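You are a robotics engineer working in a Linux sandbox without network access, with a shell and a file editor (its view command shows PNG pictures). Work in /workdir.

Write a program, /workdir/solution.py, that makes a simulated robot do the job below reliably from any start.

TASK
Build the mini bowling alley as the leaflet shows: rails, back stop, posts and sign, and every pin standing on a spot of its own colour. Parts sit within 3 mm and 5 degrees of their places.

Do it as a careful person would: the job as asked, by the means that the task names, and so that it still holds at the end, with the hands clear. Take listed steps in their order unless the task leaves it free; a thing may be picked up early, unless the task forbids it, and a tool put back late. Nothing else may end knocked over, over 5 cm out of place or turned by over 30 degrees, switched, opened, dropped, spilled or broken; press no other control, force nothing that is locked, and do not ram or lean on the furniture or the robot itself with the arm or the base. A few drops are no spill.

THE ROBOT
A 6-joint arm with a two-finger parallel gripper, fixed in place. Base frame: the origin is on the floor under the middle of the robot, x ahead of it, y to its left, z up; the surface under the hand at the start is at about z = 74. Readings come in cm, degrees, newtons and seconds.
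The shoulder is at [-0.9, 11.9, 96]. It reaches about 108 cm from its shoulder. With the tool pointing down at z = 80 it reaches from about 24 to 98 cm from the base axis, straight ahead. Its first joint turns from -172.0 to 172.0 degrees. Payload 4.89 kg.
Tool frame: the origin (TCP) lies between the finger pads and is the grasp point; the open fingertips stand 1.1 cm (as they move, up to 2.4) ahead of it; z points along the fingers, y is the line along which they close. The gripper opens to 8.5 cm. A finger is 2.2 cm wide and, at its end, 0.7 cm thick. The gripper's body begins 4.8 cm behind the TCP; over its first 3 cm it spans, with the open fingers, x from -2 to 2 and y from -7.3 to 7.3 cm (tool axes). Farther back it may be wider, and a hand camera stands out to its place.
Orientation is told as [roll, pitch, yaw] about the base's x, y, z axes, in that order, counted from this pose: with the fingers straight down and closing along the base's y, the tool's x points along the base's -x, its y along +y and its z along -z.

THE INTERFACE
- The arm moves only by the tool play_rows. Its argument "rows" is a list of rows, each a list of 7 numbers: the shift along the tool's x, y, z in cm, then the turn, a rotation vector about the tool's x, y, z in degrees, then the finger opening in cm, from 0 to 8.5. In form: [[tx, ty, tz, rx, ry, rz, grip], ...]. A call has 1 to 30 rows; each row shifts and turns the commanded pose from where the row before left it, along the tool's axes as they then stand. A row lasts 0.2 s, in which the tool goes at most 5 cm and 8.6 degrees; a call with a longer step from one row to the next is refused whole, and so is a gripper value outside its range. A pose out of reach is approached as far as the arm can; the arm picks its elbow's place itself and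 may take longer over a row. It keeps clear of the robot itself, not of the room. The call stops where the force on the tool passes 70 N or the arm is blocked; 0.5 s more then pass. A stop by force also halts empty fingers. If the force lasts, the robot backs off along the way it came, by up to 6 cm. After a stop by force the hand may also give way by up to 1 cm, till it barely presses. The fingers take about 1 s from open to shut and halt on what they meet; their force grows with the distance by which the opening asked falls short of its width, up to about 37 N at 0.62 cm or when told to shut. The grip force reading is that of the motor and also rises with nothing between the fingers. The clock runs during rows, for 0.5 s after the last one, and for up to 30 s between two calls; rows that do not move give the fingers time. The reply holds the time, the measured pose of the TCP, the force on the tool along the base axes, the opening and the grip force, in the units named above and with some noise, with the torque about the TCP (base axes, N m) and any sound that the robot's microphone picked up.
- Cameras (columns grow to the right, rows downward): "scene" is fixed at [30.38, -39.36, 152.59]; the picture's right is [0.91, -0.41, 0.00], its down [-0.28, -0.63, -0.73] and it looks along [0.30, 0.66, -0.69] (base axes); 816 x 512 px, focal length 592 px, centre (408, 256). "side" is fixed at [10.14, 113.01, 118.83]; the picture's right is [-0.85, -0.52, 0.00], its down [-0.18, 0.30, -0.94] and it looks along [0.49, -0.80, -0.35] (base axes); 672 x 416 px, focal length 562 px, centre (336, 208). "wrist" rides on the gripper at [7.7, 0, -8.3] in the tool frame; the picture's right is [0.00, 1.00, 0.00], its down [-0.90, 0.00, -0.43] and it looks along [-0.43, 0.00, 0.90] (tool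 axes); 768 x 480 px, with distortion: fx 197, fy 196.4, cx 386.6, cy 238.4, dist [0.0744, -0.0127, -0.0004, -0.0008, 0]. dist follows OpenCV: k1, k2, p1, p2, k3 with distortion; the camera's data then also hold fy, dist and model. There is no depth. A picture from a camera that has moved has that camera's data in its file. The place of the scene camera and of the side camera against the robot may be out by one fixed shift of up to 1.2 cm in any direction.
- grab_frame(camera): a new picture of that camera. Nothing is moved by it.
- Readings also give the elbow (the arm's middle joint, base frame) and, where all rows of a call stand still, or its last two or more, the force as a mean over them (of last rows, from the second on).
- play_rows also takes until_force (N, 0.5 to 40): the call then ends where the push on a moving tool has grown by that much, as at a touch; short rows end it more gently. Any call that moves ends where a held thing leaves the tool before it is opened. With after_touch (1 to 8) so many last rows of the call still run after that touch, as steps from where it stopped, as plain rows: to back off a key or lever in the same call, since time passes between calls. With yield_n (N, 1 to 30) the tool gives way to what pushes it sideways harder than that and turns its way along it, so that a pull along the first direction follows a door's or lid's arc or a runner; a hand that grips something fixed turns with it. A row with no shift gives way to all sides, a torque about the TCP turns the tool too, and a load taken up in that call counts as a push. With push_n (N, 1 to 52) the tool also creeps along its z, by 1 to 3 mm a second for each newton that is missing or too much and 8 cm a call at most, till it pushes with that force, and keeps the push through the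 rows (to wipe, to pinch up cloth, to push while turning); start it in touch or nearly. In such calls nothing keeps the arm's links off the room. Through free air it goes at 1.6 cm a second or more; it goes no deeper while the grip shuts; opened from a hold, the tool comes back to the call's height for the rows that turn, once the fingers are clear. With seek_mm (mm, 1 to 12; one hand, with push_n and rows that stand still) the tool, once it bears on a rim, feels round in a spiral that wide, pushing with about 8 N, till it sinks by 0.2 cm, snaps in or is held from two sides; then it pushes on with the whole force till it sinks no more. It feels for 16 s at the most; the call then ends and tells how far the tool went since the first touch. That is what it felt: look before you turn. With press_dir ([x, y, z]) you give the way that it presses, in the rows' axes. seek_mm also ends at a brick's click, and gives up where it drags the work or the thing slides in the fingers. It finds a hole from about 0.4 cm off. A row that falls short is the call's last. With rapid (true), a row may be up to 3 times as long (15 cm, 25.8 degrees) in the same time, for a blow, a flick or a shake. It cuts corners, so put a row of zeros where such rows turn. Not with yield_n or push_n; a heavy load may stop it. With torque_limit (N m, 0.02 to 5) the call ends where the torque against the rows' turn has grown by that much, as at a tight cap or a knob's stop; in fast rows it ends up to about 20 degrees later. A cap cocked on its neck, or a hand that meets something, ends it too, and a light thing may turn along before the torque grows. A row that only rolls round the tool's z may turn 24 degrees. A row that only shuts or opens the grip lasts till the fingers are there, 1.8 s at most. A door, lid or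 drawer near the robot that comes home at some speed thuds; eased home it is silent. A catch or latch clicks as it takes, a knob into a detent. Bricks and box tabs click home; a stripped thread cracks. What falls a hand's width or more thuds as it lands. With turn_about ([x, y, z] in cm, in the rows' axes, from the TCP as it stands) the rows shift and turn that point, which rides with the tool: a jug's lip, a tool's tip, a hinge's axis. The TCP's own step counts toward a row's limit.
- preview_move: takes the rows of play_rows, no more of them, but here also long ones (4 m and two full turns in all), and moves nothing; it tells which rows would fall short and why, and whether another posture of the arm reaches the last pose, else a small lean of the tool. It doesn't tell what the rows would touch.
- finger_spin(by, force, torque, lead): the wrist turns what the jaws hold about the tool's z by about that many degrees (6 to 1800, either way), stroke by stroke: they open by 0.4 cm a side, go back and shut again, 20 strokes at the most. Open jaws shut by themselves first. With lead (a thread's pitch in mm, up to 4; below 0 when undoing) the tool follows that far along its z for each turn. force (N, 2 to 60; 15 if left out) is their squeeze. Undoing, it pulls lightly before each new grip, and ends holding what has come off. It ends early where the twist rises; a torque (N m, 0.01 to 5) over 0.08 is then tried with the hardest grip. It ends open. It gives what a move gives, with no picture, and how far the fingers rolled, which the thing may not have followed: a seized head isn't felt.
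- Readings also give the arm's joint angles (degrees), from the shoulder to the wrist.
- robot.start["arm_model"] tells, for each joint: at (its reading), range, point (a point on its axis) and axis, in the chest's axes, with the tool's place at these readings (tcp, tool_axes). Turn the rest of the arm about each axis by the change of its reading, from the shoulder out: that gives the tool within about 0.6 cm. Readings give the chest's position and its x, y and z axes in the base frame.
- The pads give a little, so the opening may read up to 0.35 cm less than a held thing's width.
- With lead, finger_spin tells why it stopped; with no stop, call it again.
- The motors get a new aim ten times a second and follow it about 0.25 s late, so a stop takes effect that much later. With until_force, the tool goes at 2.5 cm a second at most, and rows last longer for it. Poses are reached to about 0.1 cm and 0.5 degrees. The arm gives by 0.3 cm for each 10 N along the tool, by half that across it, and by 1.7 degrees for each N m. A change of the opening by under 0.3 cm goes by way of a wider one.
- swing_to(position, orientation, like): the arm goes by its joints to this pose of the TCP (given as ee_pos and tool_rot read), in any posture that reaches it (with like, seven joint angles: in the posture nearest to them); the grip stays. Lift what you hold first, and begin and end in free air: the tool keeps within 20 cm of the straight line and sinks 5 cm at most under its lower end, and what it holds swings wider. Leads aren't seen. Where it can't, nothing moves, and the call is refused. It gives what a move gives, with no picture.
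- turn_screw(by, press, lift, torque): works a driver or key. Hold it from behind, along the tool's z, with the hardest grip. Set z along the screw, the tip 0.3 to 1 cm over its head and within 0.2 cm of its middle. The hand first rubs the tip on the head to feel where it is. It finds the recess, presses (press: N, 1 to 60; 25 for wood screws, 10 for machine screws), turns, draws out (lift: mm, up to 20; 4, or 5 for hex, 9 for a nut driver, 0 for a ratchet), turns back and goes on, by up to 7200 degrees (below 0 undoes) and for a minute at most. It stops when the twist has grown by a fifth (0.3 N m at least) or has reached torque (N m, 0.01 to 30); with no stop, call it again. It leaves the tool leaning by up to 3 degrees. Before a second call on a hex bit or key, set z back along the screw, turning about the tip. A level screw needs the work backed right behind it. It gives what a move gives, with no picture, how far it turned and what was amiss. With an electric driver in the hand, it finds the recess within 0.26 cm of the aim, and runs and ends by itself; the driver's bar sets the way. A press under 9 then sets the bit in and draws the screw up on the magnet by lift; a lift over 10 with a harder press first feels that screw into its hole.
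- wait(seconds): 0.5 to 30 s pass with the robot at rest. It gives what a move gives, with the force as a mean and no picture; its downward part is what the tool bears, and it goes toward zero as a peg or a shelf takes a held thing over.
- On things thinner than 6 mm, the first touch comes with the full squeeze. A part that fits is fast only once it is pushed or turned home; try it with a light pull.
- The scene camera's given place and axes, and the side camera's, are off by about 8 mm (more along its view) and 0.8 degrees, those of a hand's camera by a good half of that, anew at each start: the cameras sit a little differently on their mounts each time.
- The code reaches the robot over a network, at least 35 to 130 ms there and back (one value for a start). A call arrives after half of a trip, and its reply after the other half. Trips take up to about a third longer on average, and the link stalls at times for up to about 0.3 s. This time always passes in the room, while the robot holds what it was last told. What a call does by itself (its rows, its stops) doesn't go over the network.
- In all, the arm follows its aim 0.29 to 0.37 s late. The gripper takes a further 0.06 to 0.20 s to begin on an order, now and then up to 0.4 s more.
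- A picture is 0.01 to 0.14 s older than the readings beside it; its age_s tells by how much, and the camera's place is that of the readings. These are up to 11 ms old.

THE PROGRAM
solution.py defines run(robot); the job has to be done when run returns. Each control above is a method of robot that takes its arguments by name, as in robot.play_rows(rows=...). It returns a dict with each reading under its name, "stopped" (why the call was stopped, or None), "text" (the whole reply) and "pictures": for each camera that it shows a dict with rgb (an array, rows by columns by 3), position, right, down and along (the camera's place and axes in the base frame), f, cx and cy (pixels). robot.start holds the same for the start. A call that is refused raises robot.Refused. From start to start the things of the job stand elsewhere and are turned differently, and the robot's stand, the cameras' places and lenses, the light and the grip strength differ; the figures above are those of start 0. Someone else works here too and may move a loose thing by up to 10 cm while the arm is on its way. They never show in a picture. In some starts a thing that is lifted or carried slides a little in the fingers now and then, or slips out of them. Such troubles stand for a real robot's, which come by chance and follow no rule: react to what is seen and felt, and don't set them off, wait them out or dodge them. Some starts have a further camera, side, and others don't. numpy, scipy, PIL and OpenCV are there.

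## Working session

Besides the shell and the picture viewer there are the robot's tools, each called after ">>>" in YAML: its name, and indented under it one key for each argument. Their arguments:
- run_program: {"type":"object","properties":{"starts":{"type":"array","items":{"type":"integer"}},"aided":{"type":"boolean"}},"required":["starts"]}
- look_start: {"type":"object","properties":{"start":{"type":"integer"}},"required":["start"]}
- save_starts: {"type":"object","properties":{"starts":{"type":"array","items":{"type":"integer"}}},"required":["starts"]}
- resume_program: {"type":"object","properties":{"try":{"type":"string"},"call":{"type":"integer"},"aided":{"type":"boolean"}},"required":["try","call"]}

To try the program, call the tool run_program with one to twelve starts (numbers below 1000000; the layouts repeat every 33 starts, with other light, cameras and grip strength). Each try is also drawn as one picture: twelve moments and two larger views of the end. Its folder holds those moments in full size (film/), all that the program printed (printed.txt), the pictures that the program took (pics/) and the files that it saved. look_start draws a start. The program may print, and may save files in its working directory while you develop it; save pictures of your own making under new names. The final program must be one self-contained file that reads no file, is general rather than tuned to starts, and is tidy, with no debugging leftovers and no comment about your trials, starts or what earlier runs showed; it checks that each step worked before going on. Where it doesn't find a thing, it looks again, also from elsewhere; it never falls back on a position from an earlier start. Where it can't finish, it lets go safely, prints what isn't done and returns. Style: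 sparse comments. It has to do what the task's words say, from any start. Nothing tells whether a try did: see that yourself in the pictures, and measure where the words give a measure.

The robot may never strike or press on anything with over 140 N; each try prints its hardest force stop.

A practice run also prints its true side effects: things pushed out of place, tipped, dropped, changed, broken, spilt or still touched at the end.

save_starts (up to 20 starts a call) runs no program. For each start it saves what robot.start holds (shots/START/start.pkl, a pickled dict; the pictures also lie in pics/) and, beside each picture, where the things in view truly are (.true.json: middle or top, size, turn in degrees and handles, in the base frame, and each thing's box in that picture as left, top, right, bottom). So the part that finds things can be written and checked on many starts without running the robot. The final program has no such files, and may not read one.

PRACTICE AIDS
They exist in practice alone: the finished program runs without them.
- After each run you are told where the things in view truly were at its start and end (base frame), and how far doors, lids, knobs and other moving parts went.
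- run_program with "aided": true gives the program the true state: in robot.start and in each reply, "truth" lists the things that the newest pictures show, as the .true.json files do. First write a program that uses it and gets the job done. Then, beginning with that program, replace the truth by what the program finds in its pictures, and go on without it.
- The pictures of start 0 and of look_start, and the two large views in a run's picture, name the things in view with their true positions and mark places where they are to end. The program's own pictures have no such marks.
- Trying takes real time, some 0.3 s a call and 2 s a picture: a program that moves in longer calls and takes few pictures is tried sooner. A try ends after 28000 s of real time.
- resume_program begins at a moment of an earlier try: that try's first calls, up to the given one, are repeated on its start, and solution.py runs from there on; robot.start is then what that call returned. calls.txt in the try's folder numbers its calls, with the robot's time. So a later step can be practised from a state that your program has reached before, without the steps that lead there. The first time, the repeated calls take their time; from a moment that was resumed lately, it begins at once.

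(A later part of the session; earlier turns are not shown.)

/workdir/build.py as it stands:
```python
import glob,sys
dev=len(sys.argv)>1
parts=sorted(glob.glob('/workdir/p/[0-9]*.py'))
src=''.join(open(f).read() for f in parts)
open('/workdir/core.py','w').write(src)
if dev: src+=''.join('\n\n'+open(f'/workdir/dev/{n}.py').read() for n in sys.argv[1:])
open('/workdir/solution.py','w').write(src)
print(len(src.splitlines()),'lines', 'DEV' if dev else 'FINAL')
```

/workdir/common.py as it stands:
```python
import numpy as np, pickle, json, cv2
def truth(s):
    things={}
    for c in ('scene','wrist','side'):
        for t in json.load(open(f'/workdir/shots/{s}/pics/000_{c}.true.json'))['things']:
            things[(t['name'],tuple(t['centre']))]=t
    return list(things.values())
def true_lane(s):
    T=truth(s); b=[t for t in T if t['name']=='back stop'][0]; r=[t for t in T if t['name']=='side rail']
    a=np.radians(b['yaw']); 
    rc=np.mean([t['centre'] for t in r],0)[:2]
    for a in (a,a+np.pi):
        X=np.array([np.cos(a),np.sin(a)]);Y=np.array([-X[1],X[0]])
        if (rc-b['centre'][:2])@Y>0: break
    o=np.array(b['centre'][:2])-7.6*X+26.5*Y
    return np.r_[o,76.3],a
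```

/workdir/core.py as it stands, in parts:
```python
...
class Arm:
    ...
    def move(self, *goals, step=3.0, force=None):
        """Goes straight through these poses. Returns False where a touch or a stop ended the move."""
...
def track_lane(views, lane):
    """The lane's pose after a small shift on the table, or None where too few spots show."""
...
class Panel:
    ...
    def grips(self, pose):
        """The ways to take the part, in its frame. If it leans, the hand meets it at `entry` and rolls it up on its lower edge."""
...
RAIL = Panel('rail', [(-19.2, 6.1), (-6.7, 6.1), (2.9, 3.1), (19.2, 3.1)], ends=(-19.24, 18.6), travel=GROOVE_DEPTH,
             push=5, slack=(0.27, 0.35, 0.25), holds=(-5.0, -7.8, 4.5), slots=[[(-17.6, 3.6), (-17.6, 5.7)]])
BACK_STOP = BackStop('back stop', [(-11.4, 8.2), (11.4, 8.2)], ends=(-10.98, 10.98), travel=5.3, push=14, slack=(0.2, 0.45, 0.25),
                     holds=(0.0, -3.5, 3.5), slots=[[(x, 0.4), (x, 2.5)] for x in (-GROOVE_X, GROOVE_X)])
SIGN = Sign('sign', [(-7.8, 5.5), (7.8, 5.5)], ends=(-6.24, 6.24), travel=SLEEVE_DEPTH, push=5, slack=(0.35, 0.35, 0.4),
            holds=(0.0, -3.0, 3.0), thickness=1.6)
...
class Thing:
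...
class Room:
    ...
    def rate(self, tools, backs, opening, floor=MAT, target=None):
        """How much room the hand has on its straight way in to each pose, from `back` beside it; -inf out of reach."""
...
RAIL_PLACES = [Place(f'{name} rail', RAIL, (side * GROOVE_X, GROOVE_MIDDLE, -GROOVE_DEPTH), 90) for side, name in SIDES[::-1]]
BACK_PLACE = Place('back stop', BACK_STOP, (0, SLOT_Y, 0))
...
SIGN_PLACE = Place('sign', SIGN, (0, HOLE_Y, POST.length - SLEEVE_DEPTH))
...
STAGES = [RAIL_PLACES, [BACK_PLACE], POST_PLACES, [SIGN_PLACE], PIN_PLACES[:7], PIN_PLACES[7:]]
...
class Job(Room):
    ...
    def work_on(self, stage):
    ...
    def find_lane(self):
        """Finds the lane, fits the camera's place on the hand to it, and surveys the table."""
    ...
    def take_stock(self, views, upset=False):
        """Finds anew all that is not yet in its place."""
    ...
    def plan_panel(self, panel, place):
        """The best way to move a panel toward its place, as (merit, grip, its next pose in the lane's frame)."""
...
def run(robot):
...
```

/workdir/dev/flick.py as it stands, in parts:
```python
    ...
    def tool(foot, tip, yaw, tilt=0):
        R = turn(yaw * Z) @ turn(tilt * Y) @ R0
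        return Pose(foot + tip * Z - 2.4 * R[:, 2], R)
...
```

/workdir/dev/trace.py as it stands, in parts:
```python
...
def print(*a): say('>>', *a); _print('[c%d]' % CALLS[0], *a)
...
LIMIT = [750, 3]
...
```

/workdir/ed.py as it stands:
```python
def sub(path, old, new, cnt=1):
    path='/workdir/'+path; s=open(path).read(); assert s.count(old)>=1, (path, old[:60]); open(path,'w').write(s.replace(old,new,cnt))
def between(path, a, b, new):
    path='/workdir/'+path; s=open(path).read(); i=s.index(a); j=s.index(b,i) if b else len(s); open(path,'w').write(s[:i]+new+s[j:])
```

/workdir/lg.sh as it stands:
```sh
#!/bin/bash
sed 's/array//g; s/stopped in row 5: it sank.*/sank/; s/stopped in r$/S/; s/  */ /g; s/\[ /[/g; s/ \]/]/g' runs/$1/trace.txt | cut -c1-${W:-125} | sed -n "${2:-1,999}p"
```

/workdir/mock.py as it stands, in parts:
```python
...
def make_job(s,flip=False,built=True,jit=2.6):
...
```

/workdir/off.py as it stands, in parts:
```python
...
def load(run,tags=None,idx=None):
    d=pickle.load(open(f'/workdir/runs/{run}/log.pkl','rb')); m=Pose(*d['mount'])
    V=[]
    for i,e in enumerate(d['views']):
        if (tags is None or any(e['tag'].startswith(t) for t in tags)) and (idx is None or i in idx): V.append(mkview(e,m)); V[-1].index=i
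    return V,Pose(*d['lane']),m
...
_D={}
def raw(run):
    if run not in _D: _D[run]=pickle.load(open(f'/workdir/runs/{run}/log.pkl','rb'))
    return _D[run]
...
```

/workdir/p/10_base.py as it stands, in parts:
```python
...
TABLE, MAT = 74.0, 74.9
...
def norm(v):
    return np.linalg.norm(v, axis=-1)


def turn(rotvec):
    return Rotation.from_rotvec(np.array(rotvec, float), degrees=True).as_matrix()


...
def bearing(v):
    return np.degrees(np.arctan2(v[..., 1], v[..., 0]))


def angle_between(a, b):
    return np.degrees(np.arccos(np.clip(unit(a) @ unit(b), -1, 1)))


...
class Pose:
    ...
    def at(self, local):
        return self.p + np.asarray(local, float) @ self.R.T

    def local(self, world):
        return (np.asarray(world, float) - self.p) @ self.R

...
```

```bash
cd /workdir && cat t57.py | head -40; cat > t62.py <<'EOF'
from off import *
import mock, sys
from multiprocessing import Pool
def terr(s,L,t):
    key={'rail':'rail','back stop':'back','sign':'sign'}[t.kind.name]
    mid=t.pose.at(t.kind.top_line[:,1].max()/2*Z)
    c=min([u for u in truth(s) if key in u['name']],key=lambda u:norm(mid-u['centre']))
    return 'e%s tilt %.0f/%s dyaw %.1f'%((mid-c['centre'])@L.R,angle_between(t.pose.z,Z),c['tilt'],(bearing(t.pose.x)-c['yaw']+90)%180-90)
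def one(run):
    s=int(run.split('start')[1])%33
    d=raw(run); idx=[i for i,e in enumerate(d['views']) if e['tag'] in('sweep','survey')]
    idx=[i for k,i in enumerate(idx) if i-idx[0]==k]
    V,L,m=load(run,idx=idx); j=mock.make_job(s,built=False); j.things=[]
    C,_,_=load(run,idx=range(idx[0])); 
    j.lane=track_lane(V,j.lane) or j.lane
    t0=time.time(); j.take_stock(V); out=['%s %d views %.0fs %s racks %d'%(run,len(V),time.time()-t0,' '.join(t.kind.name[:2] for t in j.things),len(j.racks))]
    for t in j.things:
        if isinstance(t.kind,Panel):
            place={RAIL:RAIL_PLACES[0],BACK_STOP:BACK_PLACE,SIGN:SIGN_PLACE}[t.kind]
            m,g,target=j.plan_panel(t,place)
            out.append('   %s %s merit %.2f %s'%(t.kind.name,terr(s,j.lane,t),m,g and g.tool.p))
    import off; off._D.clear()
    return '\n'.join(out)
if __name__=='__main__':
    with Pool(2) as p:
        for r in p.imap(one,sys.argv[1:]): print(r,flush=True)
EOF
python build.py log trace && timeout 570 python t62.py 024_start2 016_start12 017_start9 021_start15 021_start31 022_start17 024_start10 026_start14
```

```text
from t56 import *
def outline(kind):
    """Stretches of the outline and the slots, as their middles and their runs."""
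    slots = {RAIL: [[(-17.6, 3.6), (-17.6, 5.7)]], BACK_STOP: [[(x, 0.4), (x, 2.5)] for x in (-9.8, 9.8)]}[kind]
    corners = np.r_[kind.top_line, [(kind.half, 0), (-kind.half, 0)], kind.top_line[:1]]
    out = []
    for a, b in [*zip(corners, corners[1:]), *np.array(slots)]:
        n = max(round(norm(b - a) / 2.6), 1)
        out += [(a + (b - a) * (i + 0.5) / n, unit(b - a) * 2.3) for i in range(n)]
    return np.insert(np.array(out), 1, 0, axis=-1).transpose(1, 0, 2)
def edges_of(kind):
    middles, runs = outline(kind)
    def edges(view, pose, span):
        eye = pose.local(view.pose.p)
        normals = unit(np.cross(runs, middles - eye)) * np.sign(eye[1])
        t = np.arange(-span - 0.3, span + 0.31, 0.06)
        pixels = view.pixel(pose.at(middles[:, None, None] + normals[:, None, None] * t[:, None, None] + runs[:, None, None] * np.linspace(-0.5, 0.5, 13)[:-1, None]))
        profile = tones(sample(view.rgb, pixels)).mean(2)
        slope = uniform_filter1d(norm(np.gradient(profile, axis=1)), 5, axis=1)
        top = np.argmax(np.minimum(slope, CAP) * np.exp(-(t / (span + 0.2)) ** 2) + 1e-2 * slope, 1)
        weight = slope ** 2 * (np.abs(t - t[top, None]) < 0.26)
        peak = slope[np.arange(len(top)), top]
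        clean = (peak > FLOOR + 1.5 * np.percentile(slope, 20, axis=1))
        seen = (sample(view.clear, pixels).min((1, 2)) > 0.99) & (np.abs(unit(middles - eye)[:, 1]) > 0.2)
        return middles[seen], normals[seen], (weight @ t / (weight.sum(1)+1e-12))[seen], clean[seen]
    return edges
CAP,FLOOR=0.05,0.004
def fit(kind,views,pose,spans=(0.8,0.5,0.35,0.35)):
    return fit_edges(edges_of(kind),views,pose,(1,1,1,15,3,3),kind.top(0.0)/2,spans)
def seeing(views,kind,pose,n=8):
    pts=pose.at(outline(kind)[0])
    return sorted(views,key=lambda v:-(v.sees(pts)*np.minimum(np.abs(unit(pose.local(v.pose.p)-outline(kind)[0])[:,1]),0.5)/norm(pts-v.pose.p)).sum())[:n]
def rolled(kind,L,c,yaw,roll): 
    return L@Pose(c,turn(yaw*Z)@turn(roll*X))@Pose(-kind.top_line[:,1].max()/2*Z)
def show(kind,views,pose,name='v/a.png'):
    ims=[]
    for v in views:
        im=bgr(v); m,r=outline(kind); dots(im,v,pose.at(m[:,None]+r[:,None]*np.array([-.3,.3])[:,None])); ims.append(im)
    mosaic(ims,2,name)
def case(run,idx):
2134 lines DEV
024_start2 23 views 26s bl bl bl bl gr gr gr ye ye re ra ra ba si po po racks 0
   rail e[ 0.17 -0.38  0.05] tilt 0/0 dyaw 0.1 merit 0.16 [-5.    0.    5.47]
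   rail e[ 0.37  0.02 -0.35] tilt 0/0 dyaw 0.1 merit 0.42 [-5.    0.    5.47]
   back stop e[-0.39  0.11 -0.4 ] tilt 0/0 dyaw 0.1 merit 1.00 [0.  0.  7.2]
   sign e[-0.04  0.02 -0.04] tilt 90/90 dyaw -0.1 merit 0.57 [0.44 1.65 2.75]
016_start12 24 views 30s bl bl bl bl gr gr gr ye ye re ra ra ba si po po racks 0
   rail e[ 0.18 -0.39  0.05] tilt 0/0 dyaw 0.0 merit 0.16 [-5.    0.    5.47]
   rail e[-0.02 -0.39  0.05] tilt 0/0 dyaw 0.0 merit 0.91 [-5.    0.    5.47]
   back stop e[-0.4  0.1 -0.4] tilt 0/0 dyaw 0.0 merit 1.00 [0.  0.  7.2]
   sign e[ 0.12 -0.2   0.35] tilt 0/4 dyaw 0.0 merit 0.94 [0.  0.  4.5]
017_start9 24 views 31s bl bl bl bl gr gr gr ye ye re ra ra ba si po po racks 0
   rail e[ 0.2  -0.38  0.05] tilt 0/0 dyaw 0.1 merit 0.14 [-5.    0.    5.47]
   rail e[-0.    0.01  0.05] tilt 0/0 dyaw 0.1 merit 0.91 [-5.    0.    5.47]
   back stop e[-0.38  0.11 -0.4 ] tilt 0/0 dyaw 0.1 merit 1.00 [0.  0.  7.2]
   sign e[ 0.24 -0.3  -0.55] tilt 0/11 dyaw 0.1 merit 0.98 [0.  0.  4.5]
021_start15 24 views 33s bl bl bl bl gr gr gr ye ye re ra ra ba si po po racks 0
   rail e[0.18 0.01 0.05] tilt 0/0 dyaw 0.1 merit 0.16 [-5.    0.    5.47]
   rail e[-0.02  0.01  0.45] tilt 0/0 dyaw 0.1 merit 0.91 [-5.    0.    5.47]
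   back stop e[0.  0.1 0.4] tilt 0/0 dyaw 0.1 merit 1.00 [0.  0.  7.2]
   sign e[ 0.02 -0.11  0.05] tilt 0/0 dyaw -1.9 merit 0.96 [0.  0.  4.5]
021_start31 24 views 30s bl bl bl bl gr gr gr ye ye re ra ra ba si po po racks 0
   rail e[0.19 0.01 0.05] tilt 0/0 dyaw 0.0 merit 0.15 [-5.    0.    5.47]
   rail e[ 0.39  0.01 -0.35] tilt 0/0 dyaw 0.0 merit 0.42 [-5.    0.    5.47]
   back stop e[ 0.41  0.1  -0.4 ] tilt 0/0 dyaw 0.0 merit 1.00 [0.  0.  7.2]
   sign e[ 0.11 -0.01  0.05] tilt 0/0 dyaw 1.0 merit 0.75 [0.  0.  4.5]
022_start17 24 views 30s bl bl bl bl gr gr gr ye ye re ra ra ba si po po racks 0
   rail e[ 0.19 -0.38  0.05] tilt 0/0 dyaw 0.1 merit 0.15 [-5.    0.    5.47]
   rail e[-0.01 -0.39  0.05] tilt 0/0 dyaw 0.1 merit 0.91 [-5.    0.    5.47]
   back stop e[0.01 0.1  0.4 ] tilt 0/0 dyaw 0.1 merit 1.00 [0.  0.  7.2]
   sign e[-0.16  0.2   0.05] tilt 0/0 dyaw -0.9 merit 0.99 [0.  0.  4.5]
024_start10 24 views 31s bl bl bl bl gr gr gr ye ye re ra ra ba si po po racks 0
   rail e[ 0.18 -0.41  0.05] tilt 0/0 dyaw 0.0 merit 0.15 [-5.    0.    5.47]
   rail e[-0.02 -0.41  0.05] tilt 0/0 dyaw 0.0 merit 0.91 [-5.    0.    5.47]
   back stop e[ 0.01  0.08 -0.4 ] tilt 0/0 dyaw 0.0 merit 1.00 [0.  0.  7.2]
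   sign e[0.31 0.08 0.05] tilt 0/0 dyaw -2.0 merit -inf None
026_start14 24 views 28s bl bl bl bl gr gr gr ye ye re ra ra ba si po po racks 0
   rail e[ 0.4   0.03 -0.35] tilt 0/0 dyaw 0.1 merit 0.42 [-5.    0.    5.47]
   rail e[ 0.2  -0.36  0.05] tilt 0/0 dyaw 0.1 merit 0.13 [-5.    0.    5.47]
   back stop e[ 0.04  0.12 -0.4 ] tilt 0/0 dyaw 0.1 merit 1.00 [0.  0.  7.2]
   sign e[0.08 0.   0.05] tilt 0/0 dyaw -2.9 merit 0.98 [0.  0.  4.5]
```

```bash
cd /workdir && grep -n "sign" runs/024_start10/trace.txt | cut -c1-150; cat > t63.py <<'EOF'
from off import *
import mock
for s in range(33):
    j=mock.make_job(s,built=False)
    for st in STAGES[:3]:
        for p in st: t=Thing(p.kind,j.lane@p.pose); t.place=p; j.things.append(t)
    t=[u for u in truth(s) if 'sign' in u['name']][0]
    if t['tilt']>45: continue
    th=Thing(SIGN,Pose(np.array(t['centre'])-2.75*Z,turn(t['yaw']*Z))); j.things.append(th)
    m,g,target=j.plan_panel(th,SIGN_PLACE)
    rooms=[j.rate([th.pose@g.entry],-6*(th.pose@g.entry).z,g.opening,TABLE,th)[0] for g in SIGN.grips(th.pose)]
    print(s,j.lane.local(t['centre']),'%.2f'%m,np.array(rooms), 'r %.0f'%norm((th.pose.p-j.kin.base)[:2]))
EOF
python t63.py
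```

```text
38:[337 c180 p67] panel sign True [  7.51 -32.9   -1.39] yaw 14.4 e[ 0.01 -0.07  0.03] t0.4/0 dyaw 0.2
39:[337 c180 p67] take sign [  7.51 -32.9   -1.39] tilt 0 open 2.0 e[ 0.01 -0.07  0.03] t0.4/0 dyaw 0.2
40:[348 c187 p69] load sign d [-0. -0.  0.] [0. 0. 0.] at [ -0.02 -19.97  16.33] e[ 0.06 -0.01 -0.05] t0.2/1 dyaw -0.2
42:[354 c191 p70] load sign d [0. 0. 0.] [ 0. -0. -0.] at [  0.09 -20.06   9.47] e[ 0.04  0.01 -0.11] t0.4/0 dyaw -0.2
43:[363 c198 p72] panel sign True [  0.01 -19.98   9.48] yaw 0.2 e[ 0.07 -0.02  0.  ] t0.0/0 dyaw -0.1
73:[653 c394 p131] panel sign True [  0.01 -19.98   9.49] yaw 0.0 e[-0.03 -0.02  0.  ] t0.2/0 dyaw -0.2
0 [  9.9 -30.2   1.3] 1.00 [1.62 1.18 1.62 1.18] r 61
1 [ -4.1 -42.    1.3] 1.00 [1.62 1.18 1.62 1.18] r 52
3 [  9.1 -32.5   1.3] 1.00 [1.62 1.18 1.62 1.18] r 63
4 [ -5.76 -49.91   0.4 ] 0.99 [1.62 1.18 1.62 1.18] r 83
5 [  2.44 -50.19   0.4 ] 0.99 [1.62 1.18 1.62 1.18] r 88
6 [  3.3 -34.2   1.3] 1.00 [1.62 1.18 1.62 1.18] r 56
7 [  0.5 -32.    1.3] 0.99 [1.62 1.18 1.62 1.18] r 52
8 [  8.3 -30.2   1.3] 0.91 [1.62 1.18 1.62 1.18] r 60
9 [ -3.  -46.5   1. ] 0.98 [1.62 1.18 1.62 1.18] r 57
10 [  6.9 -32.9   1.3] 0.99 [1.62 1.18 1.62 1.18] r 81
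11 [ -6.82 -36.54   1.3 ] 0.98 [1.62 1.18 1.62 1.18] r 72
12 [  3.9 -48.2   1. ] 0.94 [1.62 1.18 1.62 1.18] r 62
13 [ -5.98 -34.7    1.3 ] 1.00 [1.62 1.18 1.62 1.18] r 78
14 [ -0.8 -50.4   0.4] 0.99 [1.62 1.18 1.62 1.18] r 88
15 [ -3.2 -42.3   1.3] 0.96 [1.62 1.18 1.62 1.18] r 55
16 [  0.2 -31.9   1.3] 1.00 [1.62 1.18 1.62 1.18] r 54
17 [  4.6 -48.6   0.4] 0.99 [1.62 1.18 1.62 1.18] r 62
18 [ -5.7 -42.5   1.3] 1.00 [1.62 1.18 1.62 1.18] r 80
19 [ -4.1 -41.3   1.3] 0.95 [1.62 1.18 1.62 1.18] r 54
20 [ -4.2 -36.7   1.3] 0.97 [1.62 1.18 1.62 1.18] r 56
21 [ -7.6 -30.9   1.3] 0.91 [1.62 1.18 1.62 1.18] r 49
22 [  0.2 -32.1   1.3] 0.99 [1.62 1.18 1.62 1.18] r 59
23 [ -7.11 -39.94   1.3 ] 1.00 [1.62 1.18 1.62 1.18] r 74
24 [  9.1 -32.5   1.3] 1.00 [1.62 1.18 1.62 1.18] r 61
25 [ -1.6 -33.6   1.3] 1.00 [1.62 1.18 1.62 1.18] r 61
26 [ -5.4 -48.1   0.4] 1.00 [1.62 1.18 1.62 1.18] r 53
27 [  9.1 -32.5   1.3] 1.00 [1.62 1.18 1.62 1.18] r 62
28 [ -7.7 -33.4   1.3] 0.96 [1.62 1.18 1.62 1.18] r 50
29 [ -2.6 -33.7   1.3] 0.91 [1.62 1.18 1.62 1.18] r 49
30 [ -4.9 -42.6   1.3] 1.00 [1.62 1.18 1.62 1.18] r 58
31 [ -2.9 -31.2   1.3] 0.99 [1.62 1.18 1.62 1.18] r 51
32 [ -1.4 -42.7   1.3] 1.00 [1.62 1.18 1.62 1.18] r 55
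```

```bash
cd /workdir && cat dev/panels.py; python - <<'EOF'
from ed import sub as S
S('p/70_job.py',"""            self.arm.move(tool @ Pose(0.3 * Z), step=0.2, force=4) if reached else None
""","""            if reached:
                self.arm.move(tool @ Pose(0.3 * Z), step=0.2, force=4)
""")
EOF
sed -n '/    def take(self/,/def gripping/p' p/70_job.py
```

```text
def _build(self):
    self.find_lane()
    for stage in STAGES[:4]:
        self.work_on(stage)
Job.build = _build
LIMIT[:] = 330, 1
    def take(self, thing, way, back, gauge, lift, grazing=False):
        """Goes in from `back` beside these poses of the tool, grips the thing where it is `gauge` thick, and lifts it."""
        tool, opening, self.gauge = way[-1], self.arm.grip, gauge
        self.travel(way[0].moved(back))
        reached = self.arm.move(*way, step=0.5, force=6)
        if grazing and norm(self.arm.pose.p - tool.p) < 0.5:
            if reached:
                self.arm.move(tool @ Pose(0.3 * Z), step=0.2, force=4)
            reached = self.arm.move(self.arm.aim @ Pose(0.12 * Z))
        if reached:
            met = thing.pose.inverse() @ self.arm.pose
            self.arm.hand(0)
        if not reached or not self.gripping:
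            self.misses.append(way[0])
            self.arm.hand(opening)
            self.go(self.arm.aim.moved(back))
            raise Trouble('it was not between the fingers' if reached else 'the hand met something on its way in')
        meant = thing.pose.inverse() @ tool
        self.held, self.origin, thing.place = thing, self.arm.aim, None
        self.grip = Pose(met.p - meant.y * meant.local(met.p)[1], meant.R @ turn(rotvec_of(meant.R.T @ met.R) * Y))
        self.first_sight = self.arm.picture(), self.load
        if lift:
            self.go(self.arm.aim.moved(lift * Z), step=1.2)

    @property
    def gripping(self):
```

```bash
cd /workdir && cat > dev/droppanels.py <<'EOF'
DROP.clear(); DROP.update({'rail': [0, 1], 'back stop': [0]})
def _build(self):
    self.find_lane()
    for stage in STAGES[:2]:
        self.work_on(stage)
Job.build = _build
LIMIT[:] = 700, 8
EOF
python build.py log trace drop droppanels
```

```text
2174 lines DEV
```

>>> run_program:
  starts: [19,21,22]
  aided: true

```text
start 19: the program ran to its end; ended at 518 s after 306 calls; force stops 0; side effects: none; picture: runs/027_start19/film.png
truly, at the start (base frame, cm): side rail middle [71.8, 16.0, 78.2], turned -90.0 degrees; side rail middle [76.0, 16.0, 78.2], turned -90.0 degrees; back stop middle [65.0, -10.5, 79.3], turned 0.0 degrees; dowel post middle [60.0, -22.5, 81.6], turned -90.0 degrees; dowel post middle [66.0, -22.5, 81.6], turned -90.0 degrees; strike sign middle [53.3, -25.3, 77.6], turned 106.0 degrees; red bottle pin middle [62.0, 43.1, 79.1], turned -90.0 degrees; yellow bottle pin middle [72.1, 40.8, 79.1], turned -142.0 degrees; yellow bottle pin middle [48.2, 51.7, 79.1], turned -26.0 degrees; green bottle pin middle [64.1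, 62.8, 78.2], turned 167.0 degrees; green bottle pin middle [63.1, 53.8, 79.1], turned -176.0 degrees; green bottle pin middle [86.8, 44.6, 78.2], turned 79.0 degrees; blue bottle pin middle [55.2, 46.7, 79.1], turned 81.0 degrees; blue bottle pin middle [49.6, 63.6, 75.5], turned -176.0 degrees; blue bottle pin middle [73.5, 68.0, 78.2], turned 15.0 degrees; blue bottle pin middle [50.2, 41.5, 79.1], turned 8.0 degrees
truly, at the end (base frame, cm): side rail middle [67.2, 16.9, 78.4], turned -90.0 degrees; side rail middle [47.6, 16.7, 78.4], turned -90.0 degrees; back stop middle [57.3, -0.9, 80.4], turned 1.0 degrees; dowel post middle [60.0, -22.5, 81.6], turned -90.0 degrees; dowel post middle [66.0, -22.5, 81.6], turned -90.0 degrees; strike sign middle [53.3, -25.3, 77.6], turned 106.0 degrees; red bottle pin middle [62.0, 43.1, 79.1], turned -90.0 degrees; yellow bottle pin middle [72.1, 40.8, 79.1], turned -142.0 degrees; yellow bottle pin middle [48.2, 51.7, 79.1], turned -26.0 degrees; green bottle pin middle [64.1, 62.8, 78.2], turned 167.0 degrees; green bottle pin middle [63.1, 53.8, 79.1], turned -176.0 degrees; green bottle pin middle [86.8, 44.6, 78.2], turned 79.0 degrees; blue bottle pin middle [55.2, 46.7, 79.1], turned 81.0 degrees; blue bottle pin middle [49.6, 63.6, 75.5], turned -176.0 degrees; blue bottle pin middle [73.5, 68.0, 78.2], turned 15.0 degrees; blue bottle pin middle [50.2, 41.5, 79.1], turned 8.0 degrees
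[c71] rail: a move was stopped: test drop
[c161] rail: a move was stopped: test drop
[c248] back stop: a move was stopped: test drop
[c304] Not done: left post, right post, sign, blue pin on spot 1, blue pin on spot 2, blue pin on spot 3, blue pin on spot 4, green pin on spot 5, green pin on spot 6, green pin on spot 7, yellow pin on spot 8, yellow pin on spot 9, red pin on spot 10
[c304] errors r0.19 r0.04 b0.16 p20.87 p18.61 s24.27 b38.44 b38.75 b39.57 b40.88 g47.93 g47.18 g45.17 y34.42 y32.43 r28.72

start 21: the program ran to its end; ended at 839 s after 480 calls; force stops 0; side effects: none; picture: runs/027_start21/film.png
truly, at the start (base frame, cm): side rail middle [76.8, 26.0, 78.2], turned -90.0 degrees; side rail middle [81.0, 26.0, 78.2], turned -90.0 degrees; back stop middle [70.0, -0.5, 79.3], turned 0.0 degrees; dowel post middle [65.0, -12.5, 81.6], turned -90.0 degrees; dowel post middle [71.0, -12.5, 81.6], turned -90.0 degrees; strike sign middle [54.8, -4.9, 77.6], turned 180.0 degrees; red bottle pin middle [52.9, 53.5, 79.1], turned 76.0 degrees; yellow bottle pin middle [75.9, 72.5, 78.2], turned -178.0 degrees; yellow bottle pin middle [50.6, 72.9, 78.2], turned -150.0 degrees; green bottle pin middle [54.3, 59.0, 79.1], turned -112.0 degrees; green bottle pin middle [65.9, 67.7, 79.1], turned 158.0 degrees; green bottle pin middle [88.7, 65.7, 78.2], turned 92.0 degrees; blue bottle pin middle [57.4, 64.8, 79.1], turned 45.0 degrees; blue bottle pin middle [66.6, 74.1, 78.2], turned 20.0 degrees; blue bottle pin middle [67.4, 58.8, 79.1], turned -90.0 degrees; blue bottle pin middle [75.3, 55.9, 79.1], turned -37.0 degrees
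truly, at the end (base frame, cm): side rail middle [48.6, 26.6, 75.4], turned 92.0 degrees; side rail middle [71.4, 26.4, 78.4], turned -92.0 degrees; back stop middle [70.0, -0.5, 79.3], turned 0.0 degrees; dowel post middle [65.0, -12.5, 81.6], turned -90.0 degrees; dowel post middle [71.0, -12.5, 81.6], turned -90.0 degrees; strike sign middle [54.8, -4.9, 77.6], turned 180.0 degrees; red bottle pin middle [52.9, 53.5, 79.1], turned 76.0 degrees; yellow bottle pin middle [75.9, 72.5, 78.2], turned -178.0 degrees; yellow bottle pin middle [50.6, 72.9, 78.2], turned -150.0 degrees; green bottle pin middle [54.3, 59.0, 79.1], turned -112.0 degrees; green bottle pin middle [65.9, 67.7, 79.1], turned 158.0 degrees; green bottle pin middle [88.7, 65.7, 78.2], turned 92.0 degrees; blue bottle pin middle [57.4, 64.8, 79.1], turned 45.0 degrees; blue bottle pin middle [66.6, 74.1, 78.2], turned 20.0 degrees; blue bottle pin middle [67.4, 58.8, 79.1], turned -90.0 degrees; blue bottle pin middle [75.3, 55.9, 79.1], turned -37.0 degrees
[c75] rail: a move was stopped: test drop
[c131] rail: it does not show where it was
[c257] rail: it does not go in
[c347] rail: a move was stopped: test drop
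[c426] rail: it does not show where it was
[c478] Not done: left rail, back stop, left post, right post, sign, blue pin on spot 1, blue pin on spot 2, blue pin on spot 3, blue pin on spot 4, green pin on spot 5, green pin on spot 6, green pin on spot 7, yellow pin on spot 8, yellow pin on spot 9, red pin on spot 10
[c478] errors r0.03 r4.40/66 b13.24 p21.73 p18.53 s16.57 b47.36 b45.81 b44.54 b43.69 g42.00 g42.64 g43.74 y52.72 y53.19 r30.05

start 22: the program ran to its end; ended at 480 s after 269 calls; force stops 0; side effects: none; picture: runs/027_start22/film.png
truly, at the start (base frame, cm): side rail middle [76.8, 16.0, 78.2], turned -90.0 degrees; side rail middle [81.0, 16.0, 78.2], turned -90.0 degrees; back stop middle [70.0, -10.5, 79.3], turned 0.0 degrees; dowel post middle [65.0, -22.5, 81.6], turned -90.0 degrees; dowel post middle [71.0, -22.5, 81.6], turned -90.0 degrees; strike sign middle [62.6, -16.1, 77.6], turned 16.0 degrees; red bottle pin middle [53.0, 44.5, 79.1], turned -59.0 degrees; yellow bottle pin middle [75.9, 53.9, 79.1], turned -127.0 degrees; yellow bottle pin middle [62.5, 52.3, 79.1], turned 121.0 degrees; green bottle pin middle [72.6, 64.5, 78.2], turned 87.0 degrees; green bottle pin middle [88.8, 43.6, 78.2], turned 2.0 degrees; green bottle pin middle [70.1, 51.0, 79.1], turned 2.0 degrees; blue bottle pin middle [59.8, 46.2, 79.1], turned 12.0 degrees; blue bottle pin middle [53.2, 53.3, 79.1], turned -180.0 degrees; blue bottle pin middle [81.7, 54.2, 79.1], turned -20.0 degrees; blue bottle pin middle [54.1, 58.7, 79.1], turned 120.0 degrees
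truly, at the end (base frame, cm): side rail middle [71.9, 16.8, 78.4], turned -90.0 degrees; side rail middle [52.3, 16.7, 78.4], turned -90.0 degrees; back stop middle [62.1, -0.8, 80.4], turned 0.0 degrees; dowel post middle [65.0, -22.5, 81.6], turned -90.0 degrees; dowel post middle [71.0, -22.5, 81.6], turned -90.0 degrees; strike sign middle [62.6, -16.1, 77.6], turned 16.0 degrees; red bottle pin middle [53.0, 44.5, 79.1], turned -59.0 degrees; yellow bottle pin middle [75.9, 53.9, 79.1], turned -127.0 degrees; yellow bottle pin middle [62.5, 52.3, 79.1], turned 121.0 degrees; green bottle pin middle [72.6, 64.5, 78.2], turned 87.0 degrees; green bottle pin middle [88.8, 43.6, 78.2], turned 2.0 degrees; green bottle pin middle [70.1, 51.0, 79.1], turned 2.0 degrees; blue bottle pin middle [59.8, 46.2, 79.1], turned 12.0 degrees; blue bottle pin middle [53.2, 53.3, 79.1], turned -180.0 degrees; blue bottle pin middle [81.7, 54.2, 79.1], turned -20.0 degrees; blue bottle pin middle [54.1, 58.7, 79.1], turned 120.0 degrees
[c96] rail: a move was stopped: test drop
[c183] back stop: a move was stopped: test drop
[c267] Not done: left post, right post, sign, blue pin on spot 1, blue pin on spot 2, blue pin on spot 3, blue pin on spot 4, green pin on spot 5, green pin on spot 6, green pin on spot 7, yellow pin on spot 8, yellow pin on spot 9, red pin on spot 10
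[c267] errors r0.14 r0.03 b0.01 p20.98 p18.58 s16.25 b43.38 b43.16 b43.41 b44.11 g45.80 g44.78 g42.90 y41.55 y41.51 r31.15
```

```bash
cd /workdir; for s in 19 21 22; do echo == $s; W=170 ./lg.sh 027_start$s; done
```

```text
== 19
[161 c61 p30] stock bl bl bl blL gr gr gr ye ye re ra ra ba si po po
[161 c61 p30] loose [('bl', [-7.7, 47.8, -0.8], 'e[0.04 -0.07 0.03] t90.5/90')] racks 0
[161 c61 p30] lane [57.38 15.98 76.33] 0.04
[189 c65 p32] panel rail True [14.53 0.11 -1.12] yaw 90.0 e[0.11 0.1 0.06] t0.1/0 dyaw 0.0
[189 c65 p32] take rail [14.53 0.11 -1.12] tilt 0/0 s -5.0 open 2.0 e[0.11 0.1 0.06] t0.1/0 dyaw 0.0
[198 c70 p33] DROP rail [14.5 -4.89 9.39]
[200 c71 p33] >> rail: a move was stopped: test drop
[200 c71 p33] let_go
[347 c121 p57] stock bl bl bl blL gr gr gr ye ye re ra ra ba si po po
[347 c121 p57] loose [('bl', [-7.7, 47.8, -0.8], 'e[0.05 -0.06 -0.01] t90.5/90')] racks 0
[379 c125 p59] panel rail True [14.54 0.07 -1.18] yaw 89.9 e[0.12 0.05 -0.] t0.0/0 dyaw -0.0
[379 c125 p59] take rail [14.54 0.07 -1.18] tilt 0/0 s -5.0 open 2.0 e[0.12 0.05 -0.] t0.0/0 dyaw -0.0
[393 c132 p61] load rail d [0. 0. -0.01] [-0. -0. 0.] at [9.8 0.76 3.02] e[-0.02 0.04 -0.1] t0.0/0 dyaw 0.0
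[399 c135 p61] lower short 0.26 F [-0.1 0.6 0.3] S
[401 c136 p62] load rail d [-0.06 0. -0.1] [-0. 0.75 0.] at [9.8 0.7 -0.79] e[-0.03 0.05 -0.21] t1.3/1 dyaw -0.0
[409 c140 p62] lower short -0.15 F [-0.6 1.1 0.8] S
[411 c141 p63] load rail d [0.02 0. 0.03] [-0. -0.15 0.] at [9.85 0.91 -1.04] e[0.01 0. -0.06] t0.3/0 dyaw -0.0
[428 c148 p65] panel rail True [9.88 0.89 -0.97] yaw 90.0 e[0.06 -0.02 0.01] t0.2/0 dyaw 0.0
[443 c153 p67] panel rail True [18.72 0. -1.06] yaw 90.0 e[0.1 -0.01 0.12] t0.1/0 dyaw 0.0
[443 c153 p67] take rail [18.72 0. -1.06] tilt 0/0 s -5.0 open 2.0 e[0.1 -0.01 0.12] t0.1/0 dyaw 0.0
[459 c160 p68] DROP rail [18.73 -4.98 15.45]
[460 c161 p68] >> rail: a move was stopped: test drop
[460 c161 p68] let_go
[598 c211 p92] stock bl bl bl blL gr gr gr ye ye re ra* ra ba si po po
[598 c211 p92] loose [('bl', [-7.7, 47.8, -0.8], 'e[0.05 -0.05 0.04] t90.6/90')] racks 0
[627 c216 p94] panel rail True [18.73 -0.02 -1.1] yaw 89.9 e[0.11 0.07 0.08] t0.1/0 dyaw -0.0
[627 c216 p94] take rail [18.73 -0.02 -1.1] tilt 0/0 s -5.0 open 2.0 e[0.11 0.07 0.08] t0.1/0 dyaw -0.0
[647 c224 p96] load rail d [-0. -0. -0.01] [-0. -0. -0.] at [-9.66 0.73 2.83] e[0.02 0.09 -0.09] t0.3/1 dyaw 0.1
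[655 c227 p96] lower short -0.04 F [-1.1 -0.1 0.9] S
[657 c228 p97] load rail d [-0.03 0. -0.04] [-0. 0.38 -0.] at [-9.74 0.76 -1.] e[0.03 0.06 -0.02] t0.6/0 dyaw -0.0
[671 c235 p99] panel rail True [-9.65 0.82 -1.03] yaw 90.0 e[0.13 0.09 -0.05] t0.1/0 dyaw -0.0
[679 c239 p101] panel back stop True [7.61 -26.57 -1.11] yaw 0.1 e[0.01 -0.08 0.02] t0.0/0 dyaw 0.1
[679 c239 p101] take back stop [7.61 -26.57 -1.11] tilt 0/0 s 0.0 open 2.0 e[0.01 -0.08 0.02] t0.0/0 dyaw 0.1
[695 c246 p103] load back stop d [-0. -0. -0.] [-0. 0. -0.] at [0.07 -16.7 8.27] e[-0.03 -0.02 -0.] t0.1/0 dyaw 0.3
[697 c247 p103] DROP back stop [0.23 -16.74 13.1]
[698 c248 p103] >> back stop: a move was stopped: test drop
[698 c248 p103] let_go
[791 c298 p127] stock bl bl bl blL gr gr gr ye ye re ra* ra* ba si po po
[791 c298 p127] loose [('bl', [-7.7, 47.7, -0.9], 'e[0.04 -0.08 -0.02] t90.4/90')] racks 16
[814 c302 p129] panel back stop True [-0.01 -16.92 0.] yaw 0.7 e[0.08 -0.05 0.03] t0.0/0 dyaw -0.2
[814 c302 p129] let_go
[815 c304 p129] >> Not done: left post, right post, sign, blue pin on spot 1, blue pin on spot 2, blue pin on spot 3, blue pin on spot 4, green pin on spot 5, green pin o
[818 c304 p129] >> errors r0.19 r0.04 b0.16 p20.87 p18.61 s24.27 b38.44 b38.75 b39.57 b40.88 g47.93 g47.18 g45.17 y34.42 y32.43 r28.72
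[818 c304 p129] end
== 21
[151 c59 p29] stock bl bl bl bl gr gr gr ye ye re ra ra ba si po po
[151 c59 p29] loose [] racks 0
[151 c59 p29] lane [62.38 25.98 76.3] 0.04
[189 c68 p33] panel rail True [18.79 0.41 -1.17] yaw 90.0 e[0.16 0.41 -0.03] t0.1/0 dyaw -0.0
[189 c68 p33] take rail [18.79 0.41 -1.17] tilt 0/0 s -5.0 open 2.0 e[0.16 0.41 -0.03] t0.1/0 dyaw -0.0
[201 c74 p34] DROP rail [9.76 -4.18 8.33]
[202 c75 p34] >> rail: a move was stopped: test drop
[202 c75 p34] let_go
[348 c125 p58] stock bl bl bl bl gr gr gr ye ye re ra ra ba si po po
[348 c125 p58] loose [] racks 0
[379 c131 p61] panel rail False [10.34 0.86 -0.92] yaw 90.6 e[0.25 -0.03 0.01] t5.1/0 dyaw 0.6
[379 c131 p61] >> rail: it does not show where it was
[379 c131 p61] let_go
[499 c181 p85] stock bl bl bl bl gr gr gr ye ye re ra ra ba si po po
[499 c181 p85] loose [] racks 0
[557 c201 p95] panel rail True [9.96 -0.01 -0.41] yaw 90.0 e[0.13 -0.74 0.53] t3.4/0 dyaw 0.0
[557 c201 p95] take rail [9.96 -0.01 -0.41] tilt 0/3 s -5.0 open 2.0 e[0.13 -0.74 0.53] t3.4/0 dyaw 0.0
[570 c208 p97] load rail d [0. -0. -0.01] [0. 0. 0.] at [9.85 0.67 3.08] e[0.03 -0.83 0.43] t0.2/3 dyaw 0.0
[575 c211 p97] lower short 1.08 F [0.8 -0.7 0.3] S
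[577 c212 p98] load rail d [-0.12 -0. -0.07] [0. 1.5 -0.] at [9.85 0.62 0.08] e[0.04 -0.8 0.53] t1.7/1 dyaw 0.0
[599 c213 p98] seek [-0.11 -0.86 -0.43] sank
[600 c214 p99] lane moved [-0.04 -0.11 0.] -0.27
[601 c214 p99] load rail d [-0.03 0. 0.08] [-0. 0.37 -0.] at [9.83 -0.18 -0.33] e[-0.05 -0.8 0.61] t2.9/0 dyaw -0.0
[607 c218 p99] lower short 1.11 F [0.1 1. 0.3] S
[608 c219 p100] load rail d [-0.07 0. -0.04] [-0. 0.9 0.] at [9.81 0.78 0.14] e[-0.04 -0.83 0.59] t1.2/1 dyaw -0.1
[636 c220 p100] seek [-0.01 -0.35 -0.09] None
[638 c221 p101] lane moved [0.31 -0.13 0.] -0.52
[638 c221 p101] load rail d [-0.05 0. -0.01] [-0. 0.6 -0.] at [9.7 0.63 0.07] e[0. -0.88 0.52] t2.0/3 dyaw -0.2
[646 c225 p101] lower short 1.16 F [-3.12 1.16 -1.3] S
[648 c226 p102] lane moved [-0.33 0.01 0.] -0.21
[648 c226 p102] load rail d [-0.11 -0. -0.13] [-0. 1.28 0.] at [9.96 0.92 0.12] e[0.03 -0.82 0.47] t1.5/2 dyaw 0.0
[673 c227 p102] seek [-0.73 -0.46 -0.15] None
[674 c228 p103] lane moved [-0.24 0. 0.] -0.71
[675 c228 p103] load rail d [-0.04 0. -0.03] [0. 0.52 -0.] at [9.7 0.54 -0.06] e[-0.06 -0.89 0.39] t2.4/3 dyaw 0.5
[683 c232 p103] lower short 1.03 F [0.09 0.5 2.] S
[685 c233 p104] load rail d [-0.12 -0. -0.07] [-0. 1.5 0.] at [9.84 1.07 0.08] e[-0.04 -0.9 0.53] t1.2/1 dyaw 0.3
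[699 c234 p104] seek [-0.24 0.15 -0.01] sank
[701 c235 p105] load rail d [0.04 0. 0.07] [-0. -0.53 0.] at [9.72 1.21 0.09] e[-0.02 -0.85 0.53] t1.8/2 dyaw 0.1
[709 c239 p105] lower short 1.05 F [-0.23 1.19 0.2] S
[711 c240 p106] lane moved [-0.08 -0.03 0.] 0.01
[711 c240 p106] load rail d [-0.06 -0. -0.06] [-0. 0.75 0.] at [9.86 1.23 0.05] e[0.02 -0.86 0.49] t1.2/1 dyaw 0.4
[728 c241 p106] seek [-0.27 -0.18 0.] sank
[730 c242 p107] load rail d [-0.02 -0. 0.01] [0. 0.22 0.] at [9.74 1.07 0.09] e[0.03 -0.92 0.54] t1.7/2 dyaw 0.0
[737 c246 p107] lower short 1.04 F [-0.39 -0.51 0.4] S
[738 c247 p108] load rail d [-0.05 0. -0.05] [-0. 0.75 -0.] at [9.83 1.42 0.08] e[-0.02 -0.89 0.53] t0.9/1 dyaw 0.4
[764 c248 p108] seek [-0.18 -0.33 -0.07] None
[766 c249 p109] lane moved [-0.16 0.08 0.] -0.11
[766 c249 p109] load rail d [-0.01 -0. 0.06] [0. 0.15 -0.] at [9.8 1.03 0.07] e[-0.02 -0.91 0.52] t1.1/1 dyaw 0.6
[774 c253 p109] lower short 1.07 F [0.19 0.41 0.8] S
[776 c254 p110] load rail d [-0.05 -0. -0.05] [-0. 0.75 -0.] at [9.79 1.59 0.13] e[0. -0.96 0.58] t0.7/1 dyaw 0.4
[803 c255 p110] seek [-0.25 -0.22 -0.1] None
[805 c256 p111] lane moved [-0.28 0.13 0.] 0.02
[805 c256 p111] load rail d [-0.01 0. 0.03] [0. 0.15 0.] at [9.83 1.24 0.07] e[-0.05 -0.97 0.52] t0.8/1 dyaw 0.4
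[808 c257 p111] >> rail: it does not go in
[808 c257 p111] let_go
[821 c262 p111] lower short 0.32 F [-0.08 -0.6 0.8] S
[934 c314 p135] stock bl bl bl bl gr gr gr ye ye re ra ra ba si po
[934 c314 p135] loose [] racks 0
[953 c318 p137] lane moved [0.06 0.08 0.] -0.03
[954 c318 p137] panel rail True [10.89 1.39 -0.07] yaw 91.7 e[0.15 0.06 -0.02] t0.3/0 dyaw -0.0
[954 c318 p137] take rail [10.89 1.39 -0.07] tilt 0/0 s -5.0 open 2.0 e[0.15 0.06 -0.02] t0.3/0 dyaw -0.0
[964 c325 p139] load rail d [-0. -0. -0.01] [0. -0. -0.] at [9.81 0.8 2.96] e[0.05 0.11 -0.09] t0.3/0 dyaw 0.3
[968 c328 p139] lower short -0.11 F [-0.36 -1.31 0.7] S
[969 c329 p140] lane moved [-0.05 -0.08 0.] -0.01
[969 c329 p140] load rail d [0.02 0. 0.04] [0. -0.22 0.] at [9.83 0.84 -0.96] e[0.03 0.06 -0.01] t0.5/0 dyaw 0.3
[978 c336 p142] panel rail True [9.9 0.81 -0.95] yaw 90.0 e[0.09 0.05 -0.01] t0.1/0 dyaw 0.2
[983 c340 p144] panel rail True [15.35 0.65 -1.06] yaw 91.8 e[0.13 0.13 0.09] t0.1/0 dyaw 0.0
[983 c340 p144] take rail [15.35 0.65 -1.06] tilt 0/0 s -5.0 open 2.0 e[0.13 0.13 0.09] t0.1/0 dyaw 0.0
[993 c346 p145] DROP rail [-9.69 -4.25 14.56]
[994 c347 p145] >> rail: a move was stopped: test drop
[994 c347 p145] let_go
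[1097 c397 p169] stock bl bl bl bl gr gr gr ye ye re ra* raL ba si po po
[1097 c397 p169] loose [('ra', [-5.2, 0.8, 0.2], 'e[-0.01 0.13 0.15] t87.9/90 dyaw -0.1')] racks 0
[1126 c405 p173] panel rail True [-2.91 0.66 0.25] yaw 90.0 e[-0.06 -0.02 0.13] t90.4/90 dyaw 0.2
[1126 c405 p173] take rail [-2.91 0.66 0.25] tilt 90/0 s -7.8 open 7.3 e[-0.06 -0.02 0.13] t90.4/90 dyaw 0.2
[1151 c416 p174] lower short -0.14 F [-1.2 0.06 0.8] S
[1168 c426 p178] panel rail False [-12.12 0.97 -2.19] yaw -90.2 e[2.52 0.96 1.26] t33.2/66 dyaw -3.9
[1168 c426 p178] >> rail: it does not show where it was
[1168 c426 p178] let_go
[1391 c476 p202] stock bl bl bl bl gr gr gr ye ye re ra* ba si po
[1391 c476 p202] loose [] racks 0
[1391 c476 p202] let_go
[1409 c478 p202] >> Not done: left rail, back stop, left post, right post, sign, blue pin on spot 1, blue pin on spot 2, blue pin on spot 3, blue pin on spot 4, green pin
[1410 c478 p202] >> errors r0.03 r4.40/66 b13.24 p21.73 p18.53 s16.57 b47.36 b45.81 b44.54 b43.69 g42.00 g42.64 g43.74 y52.72 y53.19 r30.05
[1411 c478 p202] end
== 22
[152 c61 p30] stock bl bl bl bl gr gr gr ye ye re ra ra ba si po po
[152 c61 p30] loose [] racks 0
[152 c61 p30] lane [62.39 15.98 76.3] 0.03
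[176 c65 p32] panel rail True [14.54 0.14 -1.1] yaw 89.9 e[0.13 0.13 0.05] t0.1/0 dyaw -0.0
[176 c65 p32] take rail [14.54 0.14 -1.1] tilt 0/0 s -5.0 open 2.0 e[0.13 0.13 0.05] t0.1/0 dyaw -0.0
[190 c72 p34] load rail d [0. -0. 0.01] [-0. 0. -0.] at [9.71 0.96 3.05] e[-0. 0.14 0.] t0.2/0 dyaw -0.2
[192 c74 p34] DROP rail [9.81 -4.14 6.02]
[194 c75 p34] lower short 1.54 F [-0.2 0.4 -0.5] test drop
[195 c76 p35] lane moved [-0.08 0.02 0.] -0.03
[196 c76 p35] load rail d [0.22 -0. -1.57] [0. 0.25 0.] at [9.92 0.94 -0.94] e[0.02 0.16 0.01] t0.3/0 dyaw -0.2
[211 c83 p37] panel rail True [9.93 0.79 -1.] yaw 89.9 e[0.04 -0. -0.04] t0.1/0 dyaw -0.1
[228 c88 p39] panel rail True [18.76 0.04 -1.14] yaw 90.0 e[0.07 0.04 0.02] t0.1/0 dyaw -0.0
[228 c88 p39] take rail [18.76 0.04 -1.14] tilt 0/0 s -5.0 open 2.0 e[0.07 0.04 0.02] t0.1/0 dyaw -0.0
[246 c95 p40] DROP rail [18.79 -4.89 15.1]
[246 c96 p40] >> rail: a move was stopped: test drop
[246 c96 p40] let_go
[321 c146 p64] lane moved [0.08 -0.02 0.] 0.02
[383 c146 p64] stock bl bl bl bl gr gr gr ye ye re ra* ra ba si po po
[383 c146 p64] loose [] racks 0
[415 c151 p66] panel rail True [18.71 0.21 -1.09] yaw 89.9 e[0.1 0.11 0.07] t0.1/0 dyaw -0.0
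[415 c151 p66] take rail [18.71 0.21 -1.09] tilt 0/0 s -5.0 open 2.0 e[0.1 0.11 0.07] t0.1/0 dyaw -0.0
[437 c159 p68] load rail d [-0. 0. -0.01] [-0. 0. 0.] at [-9.87 0.81 3.13] e[0.03 0.09 -0.02] t0.1/0 dyaw -0.1
[443 c162 p68] lower short 0.45 F [-0.1 -0.5 0.8] S
[445 c163 p69] load rail d [-0.07 0. -0.1] [-0. 0.97 0.] at [-9.77 0.72 -0.57] e[0.02 0.07 -0.01] t1.2/1 dyaw -0.1
[464 c164 p69] seek [-0.42 0.09 -0.47] sank
[466 c165 p70] lane moved [-0.28 -0.05 0.] -0.08
[466 c165 p70] load rail d [0. -0. 0.02] [0. 0. 0.] at [-9.84 0.92 -0.95] e[0.02 0.09 0.] t1.2/1 dyaw 0.2
[480 c172 p72] panel rail True [-9.67 0.81 -0.84] yaw 90.0 e[0.05 0.05 0.11] t0.0/0 dyaw -0.1
[488 c176 p74] panel back stop True [7.93 -26.54 -1.11] yaw 0.2 e[0.02 -0.1 -0.01] t0.0/0 dyaw 0.1
[488 c176 p74] take back stop [7.93 -26.54 -1.11] tilt 0/0 s -0.0 open 2.0 e[0.02 -0.1 -0.01] t0.0/0 dyaw 0.1
[499 c182 p75] DROP back stop [3.14 -20.76 13.96]
[500 c183 p75] >> back stop: a move was stopped: test drop
[500 c183 p75] let_go
[600 c233 p99] stock bl bl bl bl gr gr gr ye ye re ra* ra* baL si po po
[600 c233 p99] loose [('ba', [6.9, -22.1, 2.7], 'e[-0.05 -0.13 0.1] t50.4/51 dyaw 0.1')] racks 17
[631 c241 p103] panel back stop True [6.88 -25.41 -0.04] yaw 0.1 e[-0.03 -0.11 0.07] t50.5/51 dyaw 0.0
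[633 c241 p103] take back stop [6.88 -25.41 -0.04] tilt 0/21 s 0.0 open 2.0 e[-0.03 -1.84 1.3] t20.5/51 dyaw 0.0
[660 c249 p104] lower short 1.53 F [0.1 0.6 0.6] S
[671 c253 p106] load back stop d [0. -0. 0.] [-0. 0. -0.] at [0.06 -16.69 8.39] e[-0.05 0.03 -0.01] t0.3/0 dyaw -0.0
[685 c257 p106] lower short -0.01 F [-3.1 -0.3 11.1] 
[687 c258 p107] load back stop d [-0.02 -0. -0.01] [0. 0.15 -0.] at [-0.14 -16.77 -0.02] e[-0.03 -0.05 -0.01] t0.2/0 dyaw 0.0
[699 c265 p109] panel back stop True [-0.01 -16.82 -0.05] yaw 0.1 e[-0.02 -0.08 -0.04] t0.2/0 dyaw 0.0
[699 c265 p109] let_go
[701 c267 p109] >> Not done: left post, right post, sign, blue pin on spot 1, blue pin on spot 2, blue pin on spot 3, blue pin on spot 4, green pin on spot 5, green pin o
[704 c267 p109] >> errors r0.14 r0.03 b0.01 p20.98 p18.58 s16.25 b43.38 b43.16 b43.41 b44.11 g45.80 g44.78 g42.90 y41.55 y41.51 r31.15
[704 c267 p109] end
```

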